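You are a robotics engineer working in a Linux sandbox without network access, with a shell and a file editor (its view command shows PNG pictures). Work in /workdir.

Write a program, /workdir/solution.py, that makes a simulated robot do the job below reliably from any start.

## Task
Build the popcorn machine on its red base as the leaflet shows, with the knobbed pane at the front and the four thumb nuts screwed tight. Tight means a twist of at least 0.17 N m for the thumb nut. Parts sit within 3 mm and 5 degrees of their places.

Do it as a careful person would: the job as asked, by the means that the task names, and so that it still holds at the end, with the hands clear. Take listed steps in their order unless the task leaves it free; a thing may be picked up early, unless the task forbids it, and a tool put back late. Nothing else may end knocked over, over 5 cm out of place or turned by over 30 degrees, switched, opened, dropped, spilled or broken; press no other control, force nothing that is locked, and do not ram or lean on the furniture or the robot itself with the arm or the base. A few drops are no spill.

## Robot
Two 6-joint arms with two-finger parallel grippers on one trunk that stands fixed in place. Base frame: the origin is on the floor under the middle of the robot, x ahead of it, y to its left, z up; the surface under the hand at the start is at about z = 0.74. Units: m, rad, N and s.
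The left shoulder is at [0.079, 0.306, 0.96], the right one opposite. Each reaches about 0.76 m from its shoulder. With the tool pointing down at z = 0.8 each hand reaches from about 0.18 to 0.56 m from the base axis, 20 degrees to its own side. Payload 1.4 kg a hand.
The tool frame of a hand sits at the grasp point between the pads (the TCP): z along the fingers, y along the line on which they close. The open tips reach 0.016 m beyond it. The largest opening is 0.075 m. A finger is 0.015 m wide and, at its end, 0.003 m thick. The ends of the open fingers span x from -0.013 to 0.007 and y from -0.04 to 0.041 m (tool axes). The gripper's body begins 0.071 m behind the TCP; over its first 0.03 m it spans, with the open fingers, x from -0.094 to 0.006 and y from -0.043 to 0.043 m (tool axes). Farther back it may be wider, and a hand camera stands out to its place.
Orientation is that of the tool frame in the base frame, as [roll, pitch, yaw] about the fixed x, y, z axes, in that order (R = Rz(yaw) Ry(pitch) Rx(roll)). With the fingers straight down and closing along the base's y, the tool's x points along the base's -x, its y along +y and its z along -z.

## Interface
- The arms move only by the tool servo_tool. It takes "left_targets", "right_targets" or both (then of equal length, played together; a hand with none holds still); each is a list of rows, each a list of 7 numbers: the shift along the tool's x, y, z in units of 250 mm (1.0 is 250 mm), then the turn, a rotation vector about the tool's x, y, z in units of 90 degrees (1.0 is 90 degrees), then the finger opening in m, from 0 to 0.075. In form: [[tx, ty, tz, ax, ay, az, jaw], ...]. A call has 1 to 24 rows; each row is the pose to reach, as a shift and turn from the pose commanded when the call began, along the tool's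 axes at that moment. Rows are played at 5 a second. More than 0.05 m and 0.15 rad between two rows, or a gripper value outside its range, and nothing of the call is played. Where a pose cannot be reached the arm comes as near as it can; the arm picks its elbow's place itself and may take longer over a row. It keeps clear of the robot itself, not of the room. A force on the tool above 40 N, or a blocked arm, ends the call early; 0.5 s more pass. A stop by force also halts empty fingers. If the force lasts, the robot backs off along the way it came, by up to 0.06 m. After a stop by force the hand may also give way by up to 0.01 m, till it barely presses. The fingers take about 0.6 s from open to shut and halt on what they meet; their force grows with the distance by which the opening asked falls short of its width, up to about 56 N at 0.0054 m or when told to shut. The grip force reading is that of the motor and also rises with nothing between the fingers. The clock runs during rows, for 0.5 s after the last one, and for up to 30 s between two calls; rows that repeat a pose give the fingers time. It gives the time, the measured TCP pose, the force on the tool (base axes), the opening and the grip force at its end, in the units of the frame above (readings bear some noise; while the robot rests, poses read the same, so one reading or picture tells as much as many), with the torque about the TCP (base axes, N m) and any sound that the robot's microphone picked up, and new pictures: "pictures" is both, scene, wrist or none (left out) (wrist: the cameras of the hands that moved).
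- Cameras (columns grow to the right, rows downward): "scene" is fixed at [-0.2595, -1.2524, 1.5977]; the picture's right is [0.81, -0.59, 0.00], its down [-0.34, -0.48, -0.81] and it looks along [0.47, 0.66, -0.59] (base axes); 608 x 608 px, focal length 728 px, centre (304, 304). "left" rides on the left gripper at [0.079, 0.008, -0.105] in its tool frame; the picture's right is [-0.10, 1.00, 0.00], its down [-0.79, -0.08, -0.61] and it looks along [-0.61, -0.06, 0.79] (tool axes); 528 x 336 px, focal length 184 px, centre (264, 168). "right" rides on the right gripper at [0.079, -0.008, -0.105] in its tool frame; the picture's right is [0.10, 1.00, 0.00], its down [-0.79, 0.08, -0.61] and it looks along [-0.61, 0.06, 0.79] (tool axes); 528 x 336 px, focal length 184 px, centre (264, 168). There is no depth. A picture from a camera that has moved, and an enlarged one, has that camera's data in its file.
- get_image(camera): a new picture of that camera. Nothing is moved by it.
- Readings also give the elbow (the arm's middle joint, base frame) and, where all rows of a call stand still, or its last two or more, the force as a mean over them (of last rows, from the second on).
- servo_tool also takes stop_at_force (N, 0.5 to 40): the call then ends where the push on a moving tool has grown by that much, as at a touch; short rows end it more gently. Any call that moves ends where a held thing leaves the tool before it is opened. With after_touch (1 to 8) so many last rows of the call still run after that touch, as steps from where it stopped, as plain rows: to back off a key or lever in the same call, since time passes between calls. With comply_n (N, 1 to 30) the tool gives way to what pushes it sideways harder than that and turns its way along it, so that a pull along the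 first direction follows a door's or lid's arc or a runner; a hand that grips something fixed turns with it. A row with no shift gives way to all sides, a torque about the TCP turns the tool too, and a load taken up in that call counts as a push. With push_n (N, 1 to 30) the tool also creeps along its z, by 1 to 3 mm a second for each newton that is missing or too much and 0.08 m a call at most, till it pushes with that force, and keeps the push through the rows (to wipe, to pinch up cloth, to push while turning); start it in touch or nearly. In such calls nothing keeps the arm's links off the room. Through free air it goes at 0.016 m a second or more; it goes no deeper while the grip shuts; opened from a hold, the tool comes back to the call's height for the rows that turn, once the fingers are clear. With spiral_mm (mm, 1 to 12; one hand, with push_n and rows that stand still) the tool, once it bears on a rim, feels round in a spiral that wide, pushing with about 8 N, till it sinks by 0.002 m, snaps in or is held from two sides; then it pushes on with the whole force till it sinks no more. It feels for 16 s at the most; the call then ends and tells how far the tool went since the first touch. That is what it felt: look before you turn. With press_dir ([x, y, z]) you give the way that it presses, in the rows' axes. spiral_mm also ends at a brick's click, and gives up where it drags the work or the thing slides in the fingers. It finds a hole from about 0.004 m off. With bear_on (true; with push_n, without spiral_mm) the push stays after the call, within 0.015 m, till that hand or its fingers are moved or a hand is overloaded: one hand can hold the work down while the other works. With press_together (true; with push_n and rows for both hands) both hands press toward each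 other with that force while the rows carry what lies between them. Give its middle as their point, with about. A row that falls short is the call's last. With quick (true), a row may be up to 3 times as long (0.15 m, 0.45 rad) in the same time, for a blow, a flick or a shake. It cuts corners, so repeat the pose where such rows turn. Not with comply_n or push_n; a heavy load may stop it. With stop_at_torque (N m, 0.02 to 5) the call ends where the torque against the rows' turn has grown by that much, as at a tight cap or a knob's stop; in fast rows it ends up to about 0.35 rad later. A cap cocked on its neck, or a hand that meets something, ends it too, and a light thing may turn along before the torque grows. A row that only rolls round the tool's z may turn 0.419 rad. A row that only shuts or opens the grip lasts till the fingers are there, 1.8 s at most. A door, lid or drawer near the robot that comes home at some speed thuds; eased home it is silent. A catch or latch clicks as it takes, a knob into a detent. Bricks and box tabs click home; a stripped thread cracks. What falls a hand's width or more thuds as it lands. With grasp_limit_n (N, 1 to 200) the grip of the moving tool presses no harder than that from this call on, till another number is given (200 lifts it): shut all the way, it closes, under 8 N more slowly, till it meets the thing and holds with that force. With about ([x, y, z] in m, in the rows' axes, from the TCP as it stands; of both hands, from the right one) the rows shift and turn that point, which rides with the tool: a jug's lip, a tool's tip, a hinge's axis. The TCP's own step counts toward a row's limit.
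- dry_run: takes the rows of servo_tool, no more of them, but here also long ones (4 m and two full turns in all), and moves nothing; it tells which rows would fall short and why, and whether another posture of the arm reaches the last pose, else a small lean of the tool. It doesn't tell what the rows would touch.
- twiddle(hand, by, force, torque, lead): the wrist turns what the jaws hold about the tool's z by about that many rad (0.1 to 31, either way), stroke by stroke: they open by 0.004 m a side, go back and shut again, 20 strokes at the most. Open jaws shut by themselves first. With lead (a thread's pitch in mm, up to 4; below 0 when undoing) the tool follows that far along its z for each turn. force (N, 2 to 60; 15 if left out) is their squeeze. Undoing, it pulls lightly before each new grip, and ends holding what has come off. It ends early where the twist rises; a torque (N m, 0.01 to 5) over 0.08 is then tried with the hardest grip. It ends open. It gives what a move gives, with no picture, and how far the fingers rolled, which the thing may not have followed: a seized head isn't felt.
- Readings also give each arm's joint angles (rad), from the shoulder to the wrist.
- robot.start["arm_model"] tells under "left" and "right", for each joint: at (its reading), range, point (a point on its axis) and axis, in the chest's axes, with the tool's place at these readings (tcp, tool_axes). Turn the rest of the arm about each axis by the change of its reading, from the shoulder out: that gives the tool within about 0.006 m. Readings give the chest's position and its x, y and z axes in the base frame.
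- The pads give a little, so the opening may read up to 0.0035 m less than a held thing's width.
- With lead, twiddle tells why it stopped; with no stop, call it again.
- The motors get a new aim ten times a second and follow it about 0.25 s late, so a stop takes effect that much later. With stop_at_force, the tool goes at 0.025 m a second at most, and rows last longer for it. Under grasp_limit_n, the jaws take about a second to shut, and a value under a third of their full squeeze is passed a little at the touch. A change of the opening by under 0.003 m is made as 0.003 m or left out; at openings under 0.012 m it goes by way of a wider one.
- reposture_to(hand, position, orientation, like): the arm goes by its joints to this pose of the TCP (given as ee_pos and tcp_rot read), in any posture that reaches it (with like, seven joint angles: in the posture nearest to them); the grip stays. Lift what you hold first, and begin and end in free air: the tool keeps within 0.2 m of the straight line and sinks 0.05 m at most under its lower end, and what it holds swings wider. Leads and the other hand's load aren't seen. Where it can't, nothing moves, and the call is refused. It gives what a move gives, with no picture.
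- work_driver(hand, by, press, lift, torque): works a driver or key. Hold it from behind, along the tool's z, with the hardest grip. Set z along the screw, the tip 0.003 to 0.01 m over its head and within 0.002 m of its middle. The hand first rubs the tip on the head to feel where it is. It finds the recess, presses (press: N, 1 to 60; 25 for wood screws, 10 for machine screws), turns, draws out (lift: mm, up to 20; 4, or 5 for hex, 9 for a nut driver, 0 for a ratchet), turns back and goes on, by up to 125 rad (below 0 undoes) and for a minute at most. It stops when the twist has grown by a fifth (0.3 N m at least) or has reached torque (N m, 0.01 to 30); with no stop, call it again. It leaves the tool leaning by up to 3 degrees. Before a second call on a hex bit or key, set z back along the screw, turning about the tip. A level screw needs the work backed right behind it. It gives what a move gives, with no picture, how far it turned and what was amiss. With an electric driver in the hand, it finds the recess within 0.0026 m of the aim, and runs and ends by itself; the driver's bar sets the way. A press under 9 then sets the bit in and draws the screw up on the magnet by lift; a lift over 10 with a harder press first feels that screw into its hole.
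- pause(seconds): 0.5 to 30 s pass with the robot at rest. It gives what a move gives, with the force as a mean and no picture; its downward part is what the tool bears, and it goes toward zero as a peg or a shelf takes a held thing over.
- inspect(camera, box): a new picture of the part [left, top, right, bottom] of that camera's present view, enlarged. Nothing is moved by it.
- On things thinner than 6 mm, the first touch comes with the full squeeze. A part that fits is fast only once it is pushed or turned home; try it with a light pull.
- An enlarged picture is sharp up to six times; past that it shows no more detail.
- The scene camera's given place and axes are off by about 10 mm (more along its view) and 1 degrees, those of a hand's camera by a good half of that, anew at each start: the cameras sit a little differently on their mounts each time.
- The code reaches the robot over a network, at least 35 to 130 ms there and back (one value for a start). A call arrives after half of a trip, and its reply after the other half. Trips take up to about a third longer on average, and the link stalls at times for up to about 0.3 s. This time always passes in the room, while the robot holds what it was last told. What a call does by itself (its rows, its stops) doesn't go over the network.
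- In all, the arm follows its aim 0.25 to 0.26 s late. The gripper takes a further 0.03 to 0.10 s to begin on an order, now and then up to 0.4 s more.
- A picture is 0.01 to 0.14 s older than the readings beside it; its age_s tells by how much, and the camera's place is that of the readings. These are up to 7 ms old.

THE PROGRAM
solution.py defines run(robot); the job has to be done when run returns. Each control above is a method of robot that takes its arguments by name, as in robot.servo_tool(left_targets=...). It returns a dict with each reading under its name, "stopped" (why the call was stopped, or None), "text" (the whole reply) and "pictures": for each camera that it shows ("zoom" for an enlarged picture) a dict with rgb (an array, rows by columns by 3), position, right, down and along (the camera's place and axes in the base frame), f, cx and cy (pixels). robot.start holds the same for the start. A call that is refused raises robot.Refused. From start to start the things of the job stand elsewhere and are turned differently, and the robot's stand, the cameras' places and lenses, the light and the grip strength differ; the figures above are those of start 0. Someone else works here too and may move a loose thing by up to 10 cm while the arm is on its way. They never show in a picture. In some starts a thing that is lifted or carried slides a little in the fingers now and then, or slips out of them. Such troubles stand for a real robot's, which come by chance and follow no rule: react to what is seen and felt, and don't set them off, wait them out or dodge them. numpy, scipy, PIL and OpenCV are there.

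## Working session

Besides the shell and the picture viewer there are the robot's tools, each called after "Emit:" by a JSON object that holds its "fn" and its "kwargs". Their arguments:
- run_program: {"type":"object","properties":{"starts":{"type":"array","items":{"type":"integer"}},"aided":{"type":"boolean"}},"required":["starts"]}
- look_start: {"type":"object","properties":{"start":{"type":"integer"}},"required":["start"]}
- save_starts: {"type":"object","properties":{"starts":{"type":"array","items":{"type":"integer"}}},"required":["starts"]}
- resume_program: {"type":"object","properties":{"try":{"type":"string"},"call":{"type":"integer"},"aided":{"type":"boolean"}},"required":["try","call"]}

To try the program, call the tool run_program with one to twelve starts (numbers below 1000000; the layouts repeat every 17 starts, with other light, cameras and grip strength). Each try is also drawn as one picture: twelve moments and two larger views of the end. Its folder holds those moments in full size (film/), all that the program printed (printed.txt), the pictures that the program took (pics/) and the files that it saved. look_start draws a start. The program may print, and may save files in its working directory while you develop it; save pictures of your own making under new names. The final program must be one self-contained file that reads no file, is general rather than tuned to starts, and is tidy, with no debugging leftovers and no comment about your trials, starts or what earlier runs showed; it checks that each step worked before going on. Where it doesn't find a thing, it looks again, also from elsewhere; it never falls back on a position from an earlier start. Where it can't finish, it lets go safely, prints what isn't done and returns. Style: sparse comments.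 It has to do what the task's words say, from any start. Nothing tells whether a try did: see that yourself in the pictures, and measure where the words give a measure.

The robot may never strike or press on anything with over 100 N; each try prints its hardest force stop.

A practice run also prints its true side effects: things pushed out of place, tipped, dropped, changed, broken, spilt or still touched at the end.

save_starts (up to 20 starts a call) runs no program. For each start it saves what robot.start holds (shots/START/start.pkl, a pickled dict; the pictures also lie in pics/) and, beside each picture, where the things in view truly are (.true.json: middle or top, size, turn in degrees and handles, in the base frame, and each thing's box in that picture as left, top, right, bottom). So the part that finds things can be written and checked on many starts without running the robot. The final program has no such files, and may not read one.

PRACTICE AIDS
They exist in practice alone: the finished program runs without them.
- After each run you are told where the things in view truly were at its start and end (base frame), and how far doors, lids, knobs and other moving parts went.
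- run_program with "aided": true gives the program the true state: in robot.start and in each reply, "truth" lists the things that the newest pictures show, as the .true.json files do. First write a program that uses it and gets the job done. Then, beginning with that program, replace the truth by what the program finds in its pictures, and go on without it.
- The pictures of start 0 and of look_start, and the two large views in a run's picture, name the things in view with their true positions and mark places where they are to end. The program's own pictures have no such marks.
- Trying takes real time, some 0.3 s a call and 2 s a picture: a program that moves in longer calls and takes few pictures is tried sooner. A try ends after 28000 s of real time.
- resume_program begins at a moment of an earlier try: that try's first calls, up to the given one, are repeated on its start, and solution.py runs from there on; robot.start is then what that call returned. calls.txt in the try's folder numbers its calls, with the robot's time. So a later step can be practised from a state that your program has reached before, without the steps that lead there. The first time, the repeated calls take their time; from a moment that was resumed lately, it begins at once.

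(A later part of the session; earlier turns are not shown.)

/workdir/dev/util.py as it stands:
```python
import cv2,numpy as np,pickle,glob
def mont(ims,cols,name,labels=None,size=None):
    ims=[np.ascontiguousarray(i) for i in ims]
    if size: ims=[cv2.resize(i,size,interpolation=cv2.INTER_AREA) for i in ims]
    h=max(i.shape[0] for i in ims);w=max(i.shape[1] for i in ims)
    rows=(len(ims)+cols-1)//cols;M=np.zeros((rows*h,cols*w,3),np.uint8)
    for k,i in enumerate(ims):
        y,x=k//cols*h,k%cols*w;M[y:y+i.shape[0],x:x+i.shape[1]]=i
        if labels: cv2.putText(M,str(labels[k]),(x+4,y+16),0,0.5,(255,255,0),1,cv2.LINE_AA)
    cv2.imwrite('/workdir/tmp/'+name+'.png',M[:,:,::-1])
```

```bash
cd /workdir && cat src/74_handling.py src/78_assembly.py src/80_job.py
```

```text
# ---------------------------------------------------------------- looking, picking up and putting down

STEADY = spread_of(3, 4)
NUDGED = spread_of((6, 6, 2), (6, 6, 80))
GRIPPED = spread_of((4, 0.8, 4), (12, 80, 12))
LIFT, BACK = 0.04, 0.055


def up(height):
    return pose(np.asarray(height)[..., None] * Z)


def spun(angle):
    return upright((0, 0, 0), angle)


def turned(T, period):
    """All poses that are as good as T for a shape with this symmetry."""
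    return T @ spun(np.arange(0, 2 * PI - 1e-6, period or PI / 12))


def around(point, size):
    return point + grid(*[(-size, size)] * 3).T


def in_hand(thing):
    """Where a held thing is expected, centred and square between the pads, and how far it may be from there."""
    hand, pinch = thing.carrier.pose(), thing.local @ thing.grip
    T = hand @ pose(-pinch[1, 3] * Y) @ about(pinch[:3, 3], np.cross(pinch[:3, 1], Y)) @ thing.local
    carry = lever(T[:3, 3] - hand[:3, 3]) @ np.kron(np.eye(2), hand[:3, :3])
    return T, carry @ GRIPPED @ carry.T


def cheapest(costs, count):
    return np.unravel_index(np.argsort(costs, None)[:min(count, np.isfinite(costs).sum())], costs.shape)


def taking(T, grips):
    at = T @ grips
    return np.stack([at @ up(-BACK), at @ up(-BACK / 2), at, up(LIFT) @ at], -3)


def giving(T, grips, depth):
    at = T @ grips
    return np.stack([up(depth + 0.02) @ at, up(depth / 2) @ at, at, at @ up(-0.035)], -3)


class Handling(Scene):
    """Looks at single parts, picks them up and lets them go."""

    def match(self, views, prior, spread, reach=40):
        """The best fit near the prior, or None if the pictures do not show the thing."""
        best = fit(views, prior, spread / 4, reach // 2)
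        for step in [np.zeros(6), *self.random.multivariate_normal(np.zeros(6), spread, 4)]:
            other = fit(views, nudge(prior, step), spread, reach)
            if other[1] > best[1] + 0.03:
                best = other
            if best[1] > 0.6:
                break
        seen(views, best[0], prior, best[1])
        return best if best[1] > 0.38 and colour_match(views[0], best[0]) > 0.15 else None

    def look(self, arm, thing, spread=NUDGED):
        """Move the thing's estimate to where the arm's camera shows it; False if it does not."""
        pictures, prior = [arm.close_up(thing.points(0.012))], thing.pose()
        if isinstance(thing.carrier, Arm):
            prior, spread = in_hand(thing)
            spread = spread + (arm is not thing.carrier) * 2 * STEADY
        found = self.match(self.views(thing.shape, pictures, thing), prior, spread, 50)
        if found:
            thing.put(found[0], thing.carrier)
        return bool(found)

    def view(self, arm, points, distance=0.24, things=(), across=0 * Z):
        """Take the camera to where it looks down on points of these things, unhindered and across a given line."""
        draw, target = self.random.uniform, points.mean(0)
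        pitch, far = draw(-0.4, 0.9, 1500), draw(0.9, 2, 1500)
        T = viewpoints(arm, target, far * distance, bearing(arm, target) + draw(-1.2, 1.2, 1500), pitch, draw(-0.8, 0.8, 1500))
        q, eyes = arm.joints(T)[0], (T @ arm.mount)[:, :3, 3]
        costs = 0.5 * (self.effort(arm, T[:, None]) + pitch) + 0.2 * norm(q - arm.q, axis=1) + 1.5 * far + 2 * (unit(eyes - target) @ across) ** 2
        best = cheapest(costs, 150)[0]
        best = best[self.clearance(arm, q[best], arm.jaw) > 0.04] if len(best) else best
        if not len(best):
            raise Trouble('no view for the %s arm' % arm.name)
        screens = self.screens(arm, *things)
        hidden = np.array([1 - unhidden(points, eye, screens).mean() for eye in eyes[best]])
        self.travel(arm, q[best[np.argmin(costs[best] + 3 * hidden)]])

    def effort(self, arm, tools):
        """How awkward each run of tool poses is; infinite if out of reach."""
        q, room = arm.joints(tools)
        room = room.min(-1)
        return np.where(room > 0.03, 0.05 / room.clip(0.01) + 0.08 * (q[..., 4:] ** 2).sum(-1).mean(-1), np.inf)

    def crowding(self, arm, tools, jaw, skip=(), extra=()):
        """A cost for each run of tool poses that passes close to things; infinite if the hand would touch."""
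        q, least = arm.joints(tools)[0], np.zeros(0)
        if len(q):
            least = self.clearance(arm, q.reshape(-1, 6), jaw, skip, partner=False, extra=extra).reshape(q.shape[:-1]).min(-1)
        return np.where(least > 0.0002, 0.002 / (least.clip(0) + 0.003), np.inf)

    def grasp(self, arm, thing, grip):
        """Close the hand on a thing, with the tool at this pose in the thing's frame."""
        kind = thing.kind
        arm.jaw = kind.opening
        self.travel(arm, arm.joints(thing.pose() @ grip @ up(-BACK))[0])
        for back, spread in ((BACK, NUDGED), (0.008, STEADY + NUDGED / 16)):
            arm.reach(thing.pose() @ grip @ up(-back), 0.004)
            before = thing.pose()
            if not self.look(arm, thing, spread):
                arm.line(before @ grip @ up(-BACK))
                raise Lost(thing)
            if norm(diff(thing.pose() @ grip, before @ grip)[:3]) > 0.003:
                arm.reach(thing.pose() @ grip @ up(-back), 0.004)
        arm.reach(thing.pose() @ grip, 0.002)
        arm.grip(0, 6, grasp_limit_n=kind.squeeze)
        if not -0.0036 < arm.gap - kind.width < 0.004 or arm.gap < 0.0008:
            arm.grip(kind.opening)
            arm.line(arm.pose() @ up(-BACK))
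            raise Lost(thing)
        thing.put(thing.pose(), arm)
        thing.grip, arm.held = grip, thing
        thing.put(in_hand(thing)[0], arm)

    def pick(self, arm, thing, grip):
        self.rest(self.other(arm))
        self.grasp(arm, thing, grip)
        arm.reach(up(LIFT) @ arm.pose(), 0.005)
        if not self.look(arm, thing):
            log('not seen in hand')

    def let_go(self, arm, carrier=None):
        thing = arm.held
        if thing.carrier is arm:
            thing.put(thing.pose(), carrier)
        arm.held, arm.sag = None, 0 * arm.sag
        arm.send([arm.q] * 4, arm.gap + 0.01)
        arm.line(arm.pose() @ up(-0.035))

    def set_down(self, arm, T):
        thing = arm.held
        self.travel(arm, arm.joints(up(LIFT) @ T @ inv(thing.local))[0])
        arm.reach(up(0.01) @ T @ inv(thing.local), 0.003)
        arm.line(up(-0.002) @ T @ inv(thing.local), 0.004, force=-1.5 * Z, at=thing.local[:3, 3])
        self.let_go(arm)
        thing.put(upright((*thing.pose()[:2, 3], T[2, 3]), yaw_of(thing.pose())))




# ---------------------------------------------------------------- fitting the parts

SLACK = spread_of(0.15, 1.5)
PLACED = spread_of(3, 30)


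def circling(count, turns):
    angles = np.arange(count) * 2 * PI * turns / count
    return np.c_[np.cos(angles), np.sin(angles), 0 * angles] * np.minimum(1, np.arange(count)[::-1, None] / 3)


class Fitting(Moving):
    """Fits the part in the right hand; poses and forces are in the base's frame, points in the part's."""

    def where(self):
        return inv(self.base.pose()) @ self.right.held.pose()

    def tool_for(self, T):
        return self.base.pose() @ T @ inv(self.right.held.local)

    def bear(self, poses, force=0 * Z, at=0 * Z):
        if not self.right.steer(self.tool_for(poses), force @ self.base.pose()[:3, :3].T, apply(self.right.held.local, at)):
            raise Trouble('the right arm was stopped')

    def frame(self, but):
        """The fitted parts that serve as landmarks, and their shape in the base's frame."""
        parts, shape = [self.base], Shape().add(self.base.shape)
        for thing in self.things:
            if thing.carrier is self.base and thing.name in ('post', 'roof') and thing is not but:
                parts.append(thing)
                shape.add(thing.shape, thing.local)
        return parts, shape

    def sight(self, thing, at=0 * Z):
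        """Measure a part and the base with both cameras; the left camera's own error is worked out with them."""
        parts, shape = self.frame(thing)
        level = upright((*self.base.pose()[:2, 3], self.table + BASE_TOP), yaw_of(self.base.pose()))
        bodies = ((thing.shape, [thing], *(in_hand(thing) if self.right.held is thing else (thing.pose(), PLACED))), (shape, parts, level, STEADY))
        total, pulls = np.linalg.inv(block_diag(bodies[0][3], STEADY, 2 * STEADY)), np.zeros(18)
        focus, shown = apply(thing.pose(), at), set()
        for arm in (self.right, self.left):
            pictures = [arm.close_up(np.concatenate([part.points(0.008) for part in (*parts, thing)])), arm.close_up(around(focus, 0.025))]
            for k, (outline, owners, prior, spread) in enumerate(bodies):
                depends = np.c_[np.kron(np.eye(2)[k], np.eye(6)), lever(prior[:3, 3] - focus) * (arm is self.left)]
                found = self.match(self.views(outline, pictures, *owners), prior, spread + 2 * STEADY * (arm is self.left))
                if found:
                    T, _, information, pull = found
                    damped = depends.T @ np.linalg.inv(4 * np.eye(6) + information @ SLACK)
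                    total += damped @ information @ depends
                    pulls += damped @ (pull + information @ diff(T, prior))
                    shown.add(k)
        for k in {0, 1} - shown:
            raise Lost(bodies[k][1][0])
        steps = np.linalg.solve(total, pulls)
        log('   sight', diff(nudge(bodies[0][2], steps[:6]), thing.pose()) * 1000, diff(nudge(level, steps[6:12]), self.base.pose()) * 1000, steps[12:] * 1000)
        self.base.put(nudge(level, steps[6:12]))
        thing.put(nudge(bodies[0][2], steps[:6]), thing.carrier)

    def hover(self, wanted, at=0 * Z, tolerance=0.002):
        """Bring the held part to a pose, by sight."""
        thing = self.right.held
        for _ in range(4):
            self.right.reach(self.tool_for(wanted), 0.004)
            self.sight(thing, at)
            if not thing.shape.period:
                respin = spun(yaw_of(inv(self.where()) @ wanted))
                thing.local, thing.grip = thing.local @ respin, inv(respin) @ thing.grip
            miss = diff(self.where() @ pose(at), wanted @ pose(at))
            log('hover', miss * 1000)
            if norm(miss * (1, 1, 0.5, 0.05, 0.05, 0.05)) < tolerance:
                break

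    def tuck(self, rim, way):
        """Start a square foot in its socket: lean it, dip the low corner in, slide that home and straighten up."""
        corner = 0.01 * (np.cross(self.right.held.grip[:3, 1], Z) + way * self.right.held.grip[:3, 1])
        toward = rim[:3, :3] @ unit(corner)
        leaning = rim @ about(corner, np.cross(Z, unit(corner)) * 0.14)
        short = pose(-0.004 * toward) @ leaning
        self.hover(up(0.003) @ short, corner)
        self.bear(between(up(0.003) @ short, up(-0.002) @ short, 6), np.linspace(0, -1.5, 6)[:, None] * Z, corner)
        log('  landed', (apply(self.where(), corner) - apply(rim, corner)) * 1000, toward, self.right.force())
        self.bear(between(up(-0.002) @ short, up(-0.003) @ leaning, 8), np.linspace(0.2, 1.5, 8)[:, None] * toward - 1.5 * Z, corner)
        log('  slid', (apply(self.where(), corner) - apply(rim, corner)) * 1000)
        twist = spun(0.025 * circling(16, 4)[:, 0])
        self.bear(between(up(-0.003) @ leaning, up(-0.006) @ rim, 16) @ twist, np.linspace(1.2, 0.3, 16)[:, None] * toward - 2 * Z, corner)
        log('  straight', diff(self.where(), rim) * 1000)
        return norm(diff(self.where(), rim)[:2]) < 0.004

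    def catch(self, T, corner, way, bias=0 * Z):
        """Land a corner beside its groove and push it across till it drops in."""
        spot, sunk = apply(T, corner), up(-0.003) @ T
        self.bear(between(self.where(), sunk, 5), np.linspace(0, 1, 5)[:, None] * (bias - Z), corner)
        for push in np.arange(0.15, 3, 0.3):
            moved = apply(self.where(), corner) - spot
            log('  catch', round(push, 1), round(moved @ way * 1000, 1), moved * 1000)
            if moved[2] < -0.0035 or moved @ way > 0.008:
                break
            sunk = pose((moved @ way + 0.001) * way) @ up(-0.003) @ T
            self.bear([sunk] * 2, bias + push * way - 1.5 * Z, corner)
        return moved @ way < 0.006

    def slot(self, rim, half, dip, way, shove):
        """Start a plate in its grooves: first the end under the hand, then the other."""
        grip = self.right.held.grip
        end = np.sign(grip[0, 3] - 0.02 * grip[0, 2])
        first, along, across = end * half * X, end * rim[:3, 0], way * rim[:3, 1]
        start = pose(-0.002 * along - 0.002 * across) @ rim @ about(first, 0.12 * end * Y)
        self.hover(up(0.003) @ start, first)
        if not self.catch(start, first, across):
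            return False
        start = pose(0.001 * along) @ rim @ about(-first, dip / (2 * half) * end * Y) @ about(first, 0.001 / half * way * end * Z)
        self.bear(between(self.where(), start @ about(first, 0.0015 / half * end * Y), 5))
        self.sight(self.right.held, -first)
        log('  second', (apply(self.where(), -first) - apply(start, -first)) * 1000, (apply(self.where(), first) - apply(rim, first)) * 1000, along, across)
        return self.catch(start, -first, across, shove * along)

    def sink(self, goal, sway):
        """Lower the held part to its goal, circling where it sticks; True once it is there."""
        for strength in (0.3, 0.6, 1, 1):
            height = self.where()[2, 3] - goal[2, 3]
            steps = np.r_[np.linspace(height, 0, 3 + int(max(height, 0) / 0.008))[1:], np.zeros(8)]
            rounds = circling(len(steps), len(steps) / 6)
            self.bear(up(steps) @ goal @ spun(0.02 * strength * rounds[:, 0]), rounds * sway * strength - (2 + 2 * strength) * Z)
            log('  sunk', diff(self.where(), goal) * 1000)
            if self.where()[2, 3] - goal[2, 3] < 0.002:
                return True
        return False


# ---------------------------------------------------------------- the job

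class Job(Fitting):
    def seat(self, goal, depth):
        """Fit the held part at its goal, which lies this far below where it first meets its seat."""
        arm, thing, rim = self.right, self.right.held, up(depth) @ goal
        self.travel(arm, arm.joints(self.tool_for(up(0.02) @ rim))[0])
        foot = thing.shape.hull[thing.shape.hull[:, 2] < 0.005]
        watched = apply(self.base.pose() @ up(0.003) @ rim, foot)
        self.view(self.left, watched, 0.2, [thing], unit(watched.mean(0) - (arm.pose() @ arm.mount)[:3, 3]))
        self.hover(up(0.015) @ rim, tolerance=0.005)
        for way in (1, -1, 1, -1):
            if thing.name == 'post':
                started = self.tuck(rim, way)
            elif thing.kind.passable:
                started = self.slot(rim, thing.shape.hull[:, 0].max(), min(0.008, depth / 3), way, 0.8 * (thing.name == 'sign'))
            else:
                self.hover(up(0.004) @ rim)
                started = True
            if started and self.sink(goal, 1 if thing.kind.level > 0.06 else 4):
                return
            self.bear(between(self.where(), up(0.008) @ rim, 4 + int(depth / 0.01)))
        raise Trouble('the %s did not go in' % thing.name)

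    def install(self, name, at, depth, yaw=0.0):
        thing = min((thing for thing in self.named(name) if thing.carrier is not self.base), key=lambda thing: thing.pose()[0, 3])
        goal = self.fetch(thing, turned(upright(np.array(at) * MM, yaw), thing.shape.period), depth * MM)
        self.seat(goal, depth * MM)
        self.let_go(self.right, self.base)
        self.sight(thing)
        log('PLACED', name, diff(thing.local, goal) * 1000)
        if name == 'post':
            thing.local = goal
```

```bash
cd /workdir && cat src/76_moving.py; cat runs/025_start7/log.txt | cut -c1-200
```

```text
# ---------------------------------------------------------------- bringing things within reach

TRAIL = 0.19


def ball_gap(first, second):
    return (cdist(first[0], second[0]) - first[1][:, None] - second[1]).min()


@functools.cache
def hand_gaps(kind):
    """Least distance between the hands, for each pair of a left and a right grip on the same thing."""
    left, right = hand_balls(kind.opening, 1), hand_balls(kind.opening, -1)
    theirs = apply(kind.grips, right[:, :3]).reshape(-1, 3)
    return np.array([((cdist(mine, theirs) - left[:, 3:]).min(0).reshape(-1, len(right)) - right[:, 3]).min(1)
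                     for mine in apply(kind.grips, left[:, :3])])


class Moving(Handling):
    """Chooses grips, passes parts from hand to hand and draws heavy things nearer."""

    def take_costs(self, arm, thing, wanted=0.0):
        """For each grip, the cost of taking the thing from where it is."""
        kind = thing.kind
        runs = taking(thing.pose(), kind.grips)
        costs = self.effort(arm, runs) + kind.costs
        usable = np.isfinite(costs + wanted)
        costs[usable] += self.crowding(arm, runs[usable, :3], kind.opening, [thing] * (thing is self.base))
        return costs

    def give_costs(self, thing, goals, depth, wanted=0.0):
        """For each grip, the cost of fitting the thing with the right hand, and the best of the goals."""
        kind = thing.kind
        runs = giving(self.base.pose() @ goals[:, None], kind.grips, depth)
        rough = self.effort(self.right, runs) + kind.costs
        costs = np.full(rough.shape, np.inf)
        best = cheapest(rough + wanted, 600)
        for k in set(best[0]):
            mine = best[1][best[0] == k]
            ghost, jaw = Thing(thing.name, thing.shape, goals[k], self.base), kind.width + 0.01
            costs[k, mine] = rough[k, mine] + np.maximum(self.crowding(self.right, runs[k, mine, :2], jaw, [thing]),
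                                                         self.crowding(self.right, runs[k, mine, 2:], jaw, [thing], [ghost]))
        return costs.min(0), goals[costs.argmin(0)]

    def fetch(self, thing, goals, depth):
        """Get the thing into the right hand, held so that it can be fitted; gives the goal to use."""
        kind, right = thing.kind, self.right
        for relays in range(3):
            take = self.take_costs(right, thing)
            give, goal = self.give_costs(thing, goals, depth, take)
            cost, grips, meetings = (take + give).min(), [(take + give).argmin()], []
            log('direct', thing.name, cost.round(2))
            if cost > 1.6 + relays:
                ideal, ideal_goal = self.give_costs(thing, goals, depth)
                plan = self.plan_passes(thing, take, ideal) if kind.passable else self.plan_relay(thing, ideal)
                if plan and plan[0] < cost + 0.6:
                    if not kind.passable:
                        self.relay(thing, *plan[1:])
                        continue
                    (cost, grips, meetings), goal = plan, ideal_goal
            if not np.isfinite(cost):
                break
            self.pick(self.left if len(meetings) == 1 else right, thing, kind.grips[grips[0]])
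            for grip, meeting in zip(grips[1:], meetings):
                self.hand_over(thing, meeting, kind.grips[grip])
            return goal[grips[-1]]
        raise Trouble('the %s could not be brought within reach' % thing.name)

    def plan_passes(self, thing, take_right, give):
        """Cost, grips and meeting poses for getting a thing to the right hand by way of the left."""
        kind, arms = thing.kind, (self.left, self.right)
        x, y, z, yaw, roll = grid((0.33, 0.42), (-0.02, 0.07), (0.23, 0.3), degrees(0, 340, 20), (-PI / 2, 0, PI / 2))
        meetings = pose(np.c_[x, y, self.table + z], turn(2, yaw) @ turn(0, roll)) @ up(-kind.level / 2)
        points = apply(meetings, thing.shape.hull)
        meetings = meetings[np.min([other.distance(points).min(1) for other in self.things if other is not thing], 0) > 0.035]
        left, right = (np.float32(self.effort(arm, taking(meetings[:, None], kind.grips)[..., (0, 2), :, :])) for arm in arms)
        gaps, take_left, checked = hand_gaps(kind), self.take_costs(self.left, thing), {}
        pairs = np.array([(column[:, None] + right).min(0) for column in left.T]) + kind.costs[:, None]
        pairs = 0.5 * pairs + np.where(gaps > 0.01, 0.006 / gaps.clip(0.001), np.inf)

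        def meet(i, j):
            for m in cheapest(left[:, i] + right[:, j], 25)[0]:
                angles = [arm.joints(run[:3])[0] for arm, run in zip(arms, taking(meetings[m], kind.grips[[i, j]]))]
                balls = [[arm_balls(q + arm.error(q), arm.side, kind.opening) for q in run] for arm, run in zip(arms, angles)]
                if (min(ball_gap(balls[0][a], balls[1][b]) for a, b in ((2, 2), (2, 1), (1, 2), (2, 0), (0, 2))) > 0.01
                        and min(self.clearance(arm, q, kind.opening, [thing], partner=False).min() for arm, q in zip(arms, angles)) > 0.025):
                    return meetings[m]
            pairs[i, j] = np.inf

        for _ in range(60):
            second_hand = (pairs + take_right).min(1) + 0.5
            total = np.minimum(take_left, second_hand)[:, None] + pairs + give
            i, j = np.unravel_index(total.argmin(), total.shape)
            if not np.isfinite(total[i, j]):
                break
            steps = [(i, (pairs[i] + take_right).argmin())] * int(second_hand[i] < take_left[i]) + [(i, j)]
            checked.update({pair: meet(*pair) for pair in steps if pair not in checked})
            if all(checked[pair] is not None for pair in steps):
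                log('pass', total[i, j].round(2), [(round(gaps[p] * 1000), checked[p][:3, 3] * 1000, kind.grips[p[0]][:3, 3] * 1000, kind.grips[p[0]][:3, 2], kind.grips[p[1]][:3, 3] * 1000, kind.grips[p[1]][:3, 2]) for p in steps])
                return total[i, j], [pair[1] for pair in steps[:-1]] + [i, j], [checked[pair] for pair in steps]
        return None

    def hand_over(self, thing, meeting, grip):
        giver = thing.carrier
        taker = self.other(giver)
        self.travel(giver, giver.joints(meeting @ inv(thing.local))[0])
        giver.reach(meeting @ inv(thing.local), 0.005)
        self.look(giver, thing)
        self.grasp(taker, thing, grip)
        self.let_go(giver)
        self.rest(giver)
        if not self.look(taker, thing):
            log('not seen in hand')

    def plan_relay(self, thing, give, keep_off=()):
        """Cost, arm, grip and free place for setting a thing down where the right hand can take it well."""
        kind, draw, plans = thing.kind, self.random.uniform, []
        radius = norm(thing.shape.hull[:, :2], axis=1).max()
        points = np.c_[draw(self.table_edge + radius + 0.01, 0.62, 6000), draw(-0.7, 0.15, 6000), [self.table + 0.01] * 6000]
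        room = np.min([other.distance(points) for other in (*self.things, *keep_off) if other is not thing], 0) - radius
        (free,) = cheapest(np.where(room > 0.014, draw(size=6000), np.inf), 1500)
        spots = upright(points[free] - 0.01 * Z, draw(-PI, PI, len(free)))
        (seconds,) = cheapest(give + draw(0, 0.15, len(give)), 24)
        onward = (self.effort(self.right, taking(spots[:, None], kind.grips[seconds])[..., 2:, :, :]) + give[seconds]).min(1, initial=np.inf)
        spots, rough = spots[np.isfinite(onward)], (onward + 0.01 / room[free].clip(0, 0.05))[np.isfinite(onward)]
        for arm in (self.right, self.left):
            take = self.take_costs(arm, thing)
            (firsts,) = cheapest(take + draw(0, 0.15, len(take)), 16)
            runs = taking(spots[:, None], kind.grips[firsts])
            costs = self.effort(arm, runs[..., ::2, :, :]) + take[firsts] + rough[:, None]
            for s, k in zip(*cheapest(costs, 60)):
                plans.append((costs[s, k] + self.crowding(arm, runs[s, k:k + 1], kind.opening, [thing])[0], arm, kind.grips[firsts[k]], spots[s]))
        for cost, arm, grip, spot in sorted(plans, key=lambda plan: plan[0])[:30]:
            runs, ghost = taking(spot, kind.grips[seconds]), Thing(thing.name, thing.shape, spot)
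            if np.isfinite(cost + (self.effort(self.right, runs) + self.crowding(self.right, runs[:, :3], kind.opening, [thing], [ghost])).min()):
                log('relay', thing.name, arm.name, cost.round(2), spot[:3, 3] * 1000, grip[:3, 3] * 1000, grip[:3, 2])
                return cost, arm, grip, spot
        return None

    def relay(self, thing, arm, grip, spot):
        self.pick(arm, thing, grip)
        self.set_down(arm, spot)

    def misplacement(self, T):
        """How far a pose of the base is from those at which the right arm can do all the work; under 1 will do."""
        offset = T[..., :2, 3] - shoulder(-1)[:2]
        askew = abs(wrap(yaw_of(T) - np.arctan2(offset[..., 1], offset[..., 0])))
        lane = norm(T[..., None, :2, 3] - self.lane(), axis=-1).min(-1, initial=1)
        return np.max([abs(abs(askew - PI / 2) - PI / 4) / 0.2, 0.75 * (askew < PI / 2), abs(norm(offset, axis=-1) - 0.345) / 0.05,
                       (self.table_edge + 0.115 - T[..., 0, 3]) / 0.045, (0.21 - lane) / 0.04], 0)

    def lane(self):
        """Places that the right arm has to pass to take panes that the left cannot reach."""
        points = np.zeros((0, 2))
        for thing in self.things:
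            if thing.kind and thing.kind.passable and thing.carrier is None:
                runs = taking(thing.pose(), thing.kind.grips)
                if self.effort(self.left, runs).min() > 1:
                    wrist = apply(runs[self.effort(self.right, runs).argmin(), 0], -TIP)
                    points = np.r_[points, np.linspace(shoulder(-1), wrist, 20)[:, :2]]
        return points

    def plan_drag(self, count=4000, steps=24):
        """A grip on the base, and the poses through which it trails behind the hand."""
        base, arm, draw = self.base, self.right, self.random.uniform
        riders = [thing for thing in self.things if thing is base or thing.carrier is base]
        take = self.take_costs(arm, base)
        if not np.isfinite(take).any():
            raise Trouble('the base is out of reach')
        chosen = self.random.choice(cheapest(take, 12)[0], count)
        grips = base.kind.grips[chosen]
        hitch = grips[:, :3, 3] * (1, 1, 0)
        length, swing = draw(0.03, 0.45, count), np.linspace(draw(-1.7, 1.7, count), draw(-1.7, 1.7, count), steps).T
        yaw = yaw_of(base.pose()) + np.c_[0 * length, np.cumsum(np.sin(swing), 1) * length[:, None] / steps / TRAIL]
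        way = yaw[:, :-1] + np.arctan2(hitch[:, 1], hitch[:, 0])[:, None] + swing
        walked = np.cumsum(np.dstack([np.cos(way), np.sin(way), 0 * way]), 1) * length[:, None, None] / steps
        hand = apply(base.pose(), hitch)[:, None] + np.concatenate([0 * walked[:, :1], walked], 1)
        paths = upright(hand, yaw) @ pose(-hitch)[:, None]
        costs = 1.5 * self.misplacement(paths[:, -1]).clip(0.25) + length + 0.2 * (swing ** 2).mean(1) + 0.5 * take[chosen]
        (best,) = cheapest(costs, 150)
        paths, grips, costs = paths[best], grips[best], costs[best]
        costs += 0.5 * self.effort(arm, paths[:, ::3] @ grips[:, None]) + 20 * (self.table_edge + 0.07 - paths[..., 0, 3].min(1)).clip(0)
        loose = [thing for thing in self.things if thing.name in ('nut', 'cup')]
        gaps = {thing: self.footprint_gap(paths, thing) for thing in self.things if thing not in riders}
        for thing, gap in gaps.items():
            costs += 0.25 * (gap < 0.025) if thing in loose else (0.025 - gap[:]).clip(0) * 30 + 3 * (gap < min(0.004, self.footprint_gap(paths[:1, :1], thing)[0] - 0.001))
        (best,) = cheapest(costs, 25)
        runs = paths[best, ::4] @ grips[best, None]
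        costs = costs[best] + 0.5 * self.crowding(arm, runs, 0.008, riders + loose)
        if not np.isfinite(costs).any():
            raise Trouble('no way was found to draw the base nearer')
        k = best[costs.argmin()]
        log('drag plan', costs.min().round(2), paths[k, -1][:3, 3] * 1000, self.misplacement(paths[k, -1]), [(t.name, (g[k] * 1000).round()) for t, g in gaps.items() if g[k] < 0.03])
        return grips[k], paths[k], [thing for thing in loose if gaps[thing][k] < 0.025]

    def footprint_gap(self, paths, thing):
        """For each path of the base, how near it comes to the thing, seen from above."""
        points = np.unique((thing.points()[::6, :2] / 0.004).round(), axis=0) * 0.004
        local = abs(apply(inv(paths[:, ::2]), np.c_[points, 0 * points[:, 0]])[..., :2]) - (0.098, 0.089)
        return (norm(local.clip(0), axis=-1) + local.max(-1).clip(None, 0)).min((1, 2))

    def drag(self, grip, path):
        """Pinch the wall of a socket, take part of the weight and draw the base along."""
        arm, base, at = self.right, self.base, 0.012 * Z
        self.grasp(arm, base, grip)
        tools = up(0.002) @ path @ inv(path[0]) @ arm.pose()
        along = np.r_[0, np.cumsum(norm(np.diff(tools[:, :3, 3], axis=0), axis=1))]
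        pull, done = np.zeros(3), 0
        for stroke in range(int(along[-1] / 0.015) + 8):
            done += norm(tools[done:done + 12, :2, 3] - arm.pose()[:2, 3], axis=1).argmin()
            twist = diff(arm.pose(), tools[done])[5]
            log('drag', done, pull, (diff(arm.pose(), tools[done]) * 1000), arm.gap)
            if along[-1] - along[done] < 0.004 or abs(twist) > 0.2 or arm.gap < 0.004:
                break
            pull = arm.force(at) * (1, 1, 0)
            pull = pull * min(1, 17 / (norm(pull) + 1e-6)) + Z * min(4 + 3 * stroke, 9)
            ahead = np.searchsorted(along, along[done] + 0.022).clip(0, len(along) - 1)
            if not arm.steer(between(tools[done], tools[ahead], 5), pull, at):
                break
        arm.steer([arm.pose()] * 4, pull * np.linspace(0.75, 0, 4)[:, None], at)
        T = base.pose()
        self.let_go(arm)
        base.put(upright((*T[:2, 3], path[0, 2, 3]), yaw_of(T)))

    def bring_base(self):
        for _ in range(6):
            if self.misplacement(self.base.pose()) < 1:
                return
            grip, path, in_the_way = self.plan_drag()
            for thing in in_the_way:
                plan = self.plan_relay(thing, thing.kind.costs, [Thing('way', Shape().block(230, 210, -50, 0), T) for T in path[::4]])
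                if plan:
                    self.relay(thing, *plan[1:])
            self.drag(grip, path)
            self.view(self.right, self.base.points(), 0.26, [self.base])
            if not self.look(self.right, self.base, 4 * NUDGED):
                raise Lost(self.base)
            log('base', self.base.pose()[:3, 3] * 1000, self.misplacement(self.base.pose()), diff(self.base.pose(), path[-1]) * 1000)
        raise Trouble('the base could not be drawn nearer')


[301] direct post 1.68
[301] relay post left 1.39 [320.5  19.  737.6] [  0.   0. 130.] [-0.  -0.3 -0.9]
[305]    fit 0305_1 post/l 0.78 0.81 [  0.   -1.1  -1.1   2.6  -0.9 -15.4]
[307]    fit 0307_2 post/l 0.76 0.85 [ 0.9  0.5 -0.1 -0.8  0.   2. ]
[312]    fit 0312_3 post/l 0.77 0.86 [-1.8  0.   0.1  3.  17.5  1. ]
[317] direct post 0.85
[323]    fit 0323_4 post/r 0.81 0.78 [ 0.2  3.1 -0.7  6.8  1.5  6.8]
[325]    fit 0325_5 post/r 0.81 0.79 [-0.5 -0.5  1.6  2.3  0.5 -7.5]
[330]    fit 0330_6 post/r 0.76 0.59 [ 0.4  0.4  1.1  0.7 -5.7 -1.2]
[338]    fit 0338_7 post/r 0.81 0.42 [-0.6 -0.5  0.   4.3 -6.5 -1.1]
[338]    fit 0338_8 frame/r 0.81 0.97 [-0.2  1.5 -0.4 -0.3 -0.1  0.4]
[340]    fit 0340_9 post/l 0.75 0.50 [-1.6 -4.9 -0.5 -8.3  4.6 -8.2]
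[340]    fit 0340_10 frame/l 0.70 0.99 [ 0.4 -0.5 -0.1 -2.2 -0.4  0.1]
[340]    sight [-1.4 -2.  -0.8 -8.4  5.2  0.8] [ 0.3  2.  -0.5 -1.2 -0.   1.5] [ 0.2 -2.8  1.   0.2 -1.6 -1.9]
[340] hover [ 3.7  1.3  8.3  8.4 -3.4 -0.3]
[345]    fit 0345_11 post/r 0.80 0.42 [-1.2  0.  -0.3 10.6 -3.5 -3.7]
[345]    fit 0345_12 frame/r 0.82 0.98 [-0.  -0.2 -0.4 -0.5 -0.2 -0.4]
[347]    fit 0347_13 post/l 0.77 0.46 [ -2.5  -6.4   0.6 -24.   16.   -9.6]
[347]    fit 0347_14 frame/l 0.71 0.99 [ 0.1 -2.6 -0.1 -1.  -0.7  0.6]
[347]    sight [ -2.4  -2.5  -1.  -18.6  19.2  -5.4] [ 0.5  0.4 -0.5  1.2 -1.1  0.5] [-0.3 -3.2  1.5 -0.6 -0.6 -1. ]
[347] hover [  3.2   1.5   7.4   6.7 -18.4 -10.1]
[352]    fit 0352_15 post/r 0.77 0.44 [ -7.5  -9.2  -0.8 -64.6  49.7  -5.2]
[352]    fit 0352_16 frame/r 0.74 0.97 [ 0.4 -2.1 -0.8 -0.7 -0.2 -1.5]
[354]    fit 0354_17 post/l 0.79 0.55 [ -8.  -13.1  -0.1 -85.3  60.9 -12. ]
[354]    fit 0354_18 frame/l 0.72 0.98 [-0.3 -3.1 -0.2 -0.3 -1.   0.3]
[354]    sight [ -8.1 -10.9  -1.  -83.3  61.2  -2.9] [ 0.7 -1.8  0.1  0.2 -0.4 -0.4] [-0.9 -1.4  1.3 -0.4 -0.5 -0.5]
[354] hover [  2.1   1.7   5.5  12.4 -69.8   0.9]
[359]    fit 0359_19 post/r 0.75 0.44 [ -6.6  -8.9  -0.5 -55.2  42.8  -4.7]
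[359]    fit 0359_20 frame/r 0.76 0.93 [ 0.1 -1.9 -0.1 -0.2  0.1 -1.1]
[361]    fit 0361_21 post/l 0.79 0.57 [ -7.3 -11.7   0.6 -76.6  54.7 -12. ]
[361]    fit 0361_22 frame/l 0.74 0.99 [-0.9 -1.2 -0.2 -0.9 -0.7  0.5]
[361]    sight [ -7.5 -10.   -0.2 -75.   54.5  -2.5] [ 0.5 -1.3  0.4  0.   0.1 -0.3] [-1.4 -0.   1.  -0.9 -0.5 -0.4]
[361] hover [  2.1   2.    4.2  11.7 -64.8   2.6]
[366]    fit 0366_23 post/r 0.76 0.47 [ -12.   -14.8    2.2 -104.7   79.   -15.8]
[366]    fit 0366_24 frame/r 0.62 0.95 [ 0.6 -2.6  0.3  0.5  0.7 -1.6]
[368]    fit 0368_25 post/l 0.70 0.42 [ -10.8  -18.1    1.2 -123.2   85.3  -18.8]
[368]    fit 0368_26 frame/l 0.69 0.99 [-1.4  0.1 -0.2 -0.5 -0.7  1.4]
[368]    sight [ -11.9  -16.3    3.5 -122.8   89.   -11.9] [ 0.9 -2.3  0.8  1.   1.6  0.6] [-2.3  2.2  0.3 -1.  -2.  -0.5]
[368] hover [ -2.6  -3.7  12.5  -1.1 -89.3   7. ]
[373]    fit 0373_27 post/r 0.76 0.47 [ -5.7  -5.2   0.8 -40.   36.8  -6.7]
[373]    fit 0373_28 frame/r 0.70 0.50 [-0.6  1.2  0.5  0.3  0.3 -0.4]
[375]    fit 0375_29 post/l 0.74 0.60 [ -5.3  -7.3   2.2 -53.3  37.5 -13.4]
[375]    fit 0375_30 frame/l 0.70 0.98 [-2.1  2.4 -0.2 -0.5 -0.2  0.5]
[375]    sight [ -4.8  -5.7   1.8 -49.6  38.9  -7.2] [-0.3  1.9 -0.4 -0.1 -1.6  0.7] [-1.8  0.5  0.6 -1.  -0.2 -0.9]
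[375] hover [ -1.   -1.7  14.3  -3.8 -22.4  11. ]
[380]    fit 0380_31 post/r 0.78 0.52 [ -7.7  -8.6  -0.1 -58.4  49.3  -9.6]
[380]    fit 0380_32 frame/r 0.68 0.50 [-0.6 -0.3 -0.5  0.2  0.4 -0.5]
[382]    fit 0382_33 post/l 0.73 0.64 [ -6.7 -10.6   1.  -71.6  49.3 -14.1]
[382]    fit 0382_34 frame/l 0.69 0.98 [-1.8  0.7 -0.  -0.4  0.1  0.2]
[382]    sight [ -6.5  -9.3   1.3 -70.2  48.8  -7.9] [-0.8  0.3 -0.2 -0.4  0.3  0.3] [-0.9  0.2  0.9 -0.7  0.  -0.8]
[382] hover [ -1.1  -1.2  13.5   3.3 -37.4  16.4]
[387]    fit 0387_35 post/r 0.70 0.75 [-11.5 -13.   -0.5 -86.5  73.4 -15.9]
[387]    fit 0387_36 frame/r 0.00 0.50 [-0.6 -0.8 -0.9 -0.1  0.1 -0. ]
[389]    fit 0389_37 post/l 0.69 0.43 [ -10.   -16.7    0.7 -112.7   75.6  -24.5]
[389]    fit 0389_38 frame/l 0.70 0.99 [-1.   0.3 -0.1 -1.  -0.4 -0.5]
[389]    sight [ -10.7  -14.     0.6 -106.1   78.2  -15.8] [-1.8  1.9 -0.  -0.4 -0.4  1.2] [ 1.  -1.8  0.9 -1.  -0.1 -2.1]
[389] hover [ -1.    1.5  10.4   7.5 -69.   20. ]
[390]   landed [-19.    2.4  10.6] [-0.7 -0.7  0. ] [ 1.  -1.8 -6.3]
[391]   slid [-30.9  -0.6   7.4]
[392]   straight [-30.4   1.7  12.6  36.9 102.9  69.6]
[398]    fit 0398_39 post/r 0.66 0.75 [ -7.9  -8.7   0.1 -49.5  46.9   3.4]
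[398]    fit 0398_40 frame/r 0.00 0.50 [0. 0. 0. 0. 0. 0.]
[400]    fit 0400_41 post/l 0.79 0.52 [ -14.9  -23.9    2.  -166.   114.6    9.4]
[400]    fit 0400_42 frame/l 0.72 0.99 [ 0.5 -1.6  0.1 -1.  -0.8 -1.6]
[400]    sight [ -10.7  -16.7    2.5 -161.6  107.1   21.1] [ 4.6  5.8  1.1  0.9 -1.1  0.8] [-3.9 -7.8 -0.2 -2.7  0.8 -2.8]
[400] hover [   8.     8.7    7.3   34.1 -128.6   49.1]
[405]    fit 0405_43 post/r 0.73 0.64 [-16.2 -19.4  -0.3 -84.7  76.3   7.3]
[405]    fit 0405_44 frame/r 0.00 0.50 [0. 0. 0. 0. 0. 0.]
[407]    fit 0407_45 post/l 0.78 0.40 [ -15.9  -22.7    0.4 -115.8   82.9    3.3]
[407]    fit 0407_46 frame/l 0.73 0.99 [-4.  -7.4  0.  -1.6 -0.8 -3. ]
[407]    sight [ -15.3  -20.9    1.3 -108.8   83.8    2.1] [-4.7 -5.   0.8 -0.4  0.4 -0.7] [ 0.8 -2.6 -0.9 -1.7  0.3 -1.9]
[407] hover [   9.3   10.8    6.1   36.6 -100.5   19.3]
[412]    fit 0412_47 post/r 0.71 0.60 [ -14.7  -17.1   -5.7 -108.4   86.6    2.3]
[412]    fit 0412_48 frame/r 0.00 0.50 [0. 0. 0. 0. 0. 0.]
[414]    fit 0414_49 post/l 0.80 0.41 [ -10.4  -15.3    2.4 -101.4   73.2   -1. ]
[414]    fit 0414_50 frame/l 0.74 0.98 [ 0.7 -2.4  0.1 -0.9 -0.3 -1.7]
[414]    sight [ -12.4  -17.1   -5.9 -104.5   72.3   -0.1] [-3.4 -2.1 -5.9 -1.2  1.8 -0.4] [ 4.  -0.4  5.4  0.2 -1.4 -1.2]
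[414] hover [ 10.3  12.3   3.5  49.8 -98.    9.1]
[419]    fit 0419_51 post/r 0.72 0.63 [ -8.   -9.    1.9 -64.8  55.5   5.3]
[419]    fit 0419_52 frame/r 0.00 0.50 [0. 0. 0. 0. 0. 0.]
[421]    fit 0421_53 post/l 0.82 0.38 [ -5.7 -10.3   0.9 -70.1  49.3  -5.8]
[421]    fit 0421_54 frame/l 0.72 0.98 [ 4.  -0.4  0.2 -0.2 -0.5 -0.5]
[421]    sight [ -7.3 -10.2   1.8 -69.1  50.3   5.7] [ 1.7  0.8  6.2  0.9 -1.1  1.1] [ 2.4 -1.5 -0.9 -0.4 -0.3 -2. ]
[421] hover [ 11.4  10.3  -3.8  38.5 -74.8  -2.1]
[422]   landed [ 1.4  7.7 -2.3] [-0.7  0.7  0. ] [-2.2 -0.7 -3. ]
[423]   slid [-3.   7.  -3.4]
[424]   straight [ -5.3   8.5  -1.9  44.8  18.5 -14.5]
[430]    fit 0430_55 post/r 0.76 0.57 [ -9.2 -12.6   4.7 -90.3  63.7 -16.8]
[430]    fit 0430_56 frame/r 0.00 0.50 [0. 0. 0. 0. 0. 0.]
[432]    fit 0432_57 post/l 0.73 0.39 [ -5.6 -14.8   5.6 -85.2  54.5 -23.6]
[432]    fit 0432_58 frame/l 0.74 0.98 [ 2.5 -1.   0.2 -0.1  0.2 -1.5]
[432]    sight [ -8.3 -11.3   4.4 -86.4  55.5 -12.7] [ 0.   0.8 -1.6 -0.5  0.7  0.1] [ 2.5 -2.   0.7  0.4 -0.5 -1.8]
[432] hover [  18.     0.2   -1.     1.4 -114.3  -21.9]
[437]    fit 0437_59 post/r 0.67 0.65 [ -9.7  -8.9   2.7 -74.7  58.8  -7.3]
[437]    fit 0437_60 frame/r 0.00 0.50 [0. 0. 0. 0. 0. 0.]
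[439]    fit 0439_61 post/l 0.77 0.39 [ -7.9 -12.1   2.2 -85.7  61.4 -12.8]
[439]    fit 0439_62 frame/l 0.71 0.98 [ 2.4 -1.9  0.3 -0.5  0.2 -1.7]
[439]    sight [ -8.8 -12.4   3.5 -83.4  62.1  -4.5] [ 0.9  0.1  1.5  0.6 -1.  -0. ] [ 1.6 -2.1 -0.9 -1.1  0.8 -1.8]
[439] hover [  17.4   -3.    -3.   -16.4 -114.8  -12.8]
[444]    fit 0444_63 post/r 0.85 0.48 [ -9.6 -13.1   4.4 -90.1  60.2 -16. ]
[444]    fit 0444_64 frame/r 0.00 0.50 [0. 0. 0. 0. 0. 0.]
[446]    fit 0446_65 post/l 0.75 0.47 [ -8.5 -14.5   2.9 -90.4  63.8  -9. ]
[446]    fit 0446_66 frame/l 0.73 0.97 [ 1.6 -1.7  0.3 -0.1  0.2 -1.1]
[446]    sight [ -9.2 -12.9   4.3 -90.3  60.7 -11.6] [ 0.4 -0.8 -0.9 -0.2  0.2 -0.8] [ 1.3 -1.   0.1 -0.2  0.4 -0.1]
[446] hover [  17.2   -6.    -0.4  -21.6 -119.9  -11. ]
[451]    fit 0451_67 post/r 0.61 0.42 [  -7.5  -17.7    2.6 -114.8   43.   -30.8]
[451]    fit 0451_68 frame/r 0.00 0.50 [0. 0. 0. 0. 0. 0.]
[453]    fit 0453_69 post/l 0.75 0.43 [ -6.5 -12.4   3.4 -71.5  51.9   3.4]
[453]    fit 0453_70 frame/l 0.69 0.98 [ 1.5 -1.2  0.2  1.4  0.7 -0.8]
[453]    sight [ -7.5 -15.7  -0.4 -85.4  39.9  -0.3] [ 0.2 -2.2  0.3  0.3  0.2 -1.4] [ 1.3  1.1 -0.3  1.2  0.6  0.9]
[453] hover [  20.6   -6.8  -11.6 -124.  -181.8  -34.4]
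[454]   ! servo_tool {'stopped': 'stopped in row 4 (right hand): the force on the tool passed its limit at 68 N (the readings are from after the stop); the commanded pose is now the measured one'}
[454] Traceback (most recent call last):
  File "solution.py", line 1897, in run
    try: body(job,robot)
         ~~~~^^^^^^^^^^^
  File "solution.py", line 1902, in body
    job.install('post',(*s,-27),27);save(job,'post%d'%k)
    ~~~~~~~~~~~^^^^^^^^^^^^^^^^^^^^
  File "solution.py", line 1833, in install
    self.seat(goal, depth * MM)
    ~~~~~~~~~^^^^^^^^^^^^^^^^^^
  File "solution.py", line 1819, in seat
    started = self.tuck(rim, way)
  File "solution.py", line 1756, in tuck
    self.bear(between(up(0.003) @ short, up(-0.002) @ short, 6), np.linspace(0, -1.5, 6)[:, None] * Z, corner)
    ~~~~~~~~~^^^^^^^^^^^^^^^^^^^^^^^^^^^^^^^^^^^^^^^^^^^^^^^^^^^^^^^^^^^^^^^^^^^^^^^^^^^^^^^^^^^^^^^^^^^^^^^^^
  File "solution.py", line 1699, in bear
    raise Trouble('the right arm was stopped')
<run_path>.Trouble: the right arm was stopped
```

```bash
cd /workdir && cat dev/m.py; ls runs/025_start7 runs/025_start7/film; python dev/m.py 025 7 9 15 17 23 25 35 37
```

```text
import sys,glob,cv2
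sys.path.insert(0,'/workdir/dev')
from util import mont
run=glob.glob('/workdir/runs/%s*'%sys.argv[1])[0];ims=[];labels=[]
for k in sys.argv[2:]:
    f=sorted(glob.glob(run+'/fits/*_%s.jpg'%k))[0];im=cv2.imread(f)[...,::-1]
    for i in range(im.shape[1]//528): ims.append(im[:,528*i:528*i+528]);labels.append(f.split('/')[-1][:-4])
mont(ims,3,'x',labels)
runs/025_start7:
calls.txt
film
film.png
fits
log.txt
pics
printed.txt
solution.py

runs/025_start7/film:
00_345s.png
01_368s.png
02_368s.png
03_392s.png
04_413s.png
05_413s.png
06_435s.png
07_435s.png
08_457s.png
09_484s.png
10_484s.png
11_505s.png
```

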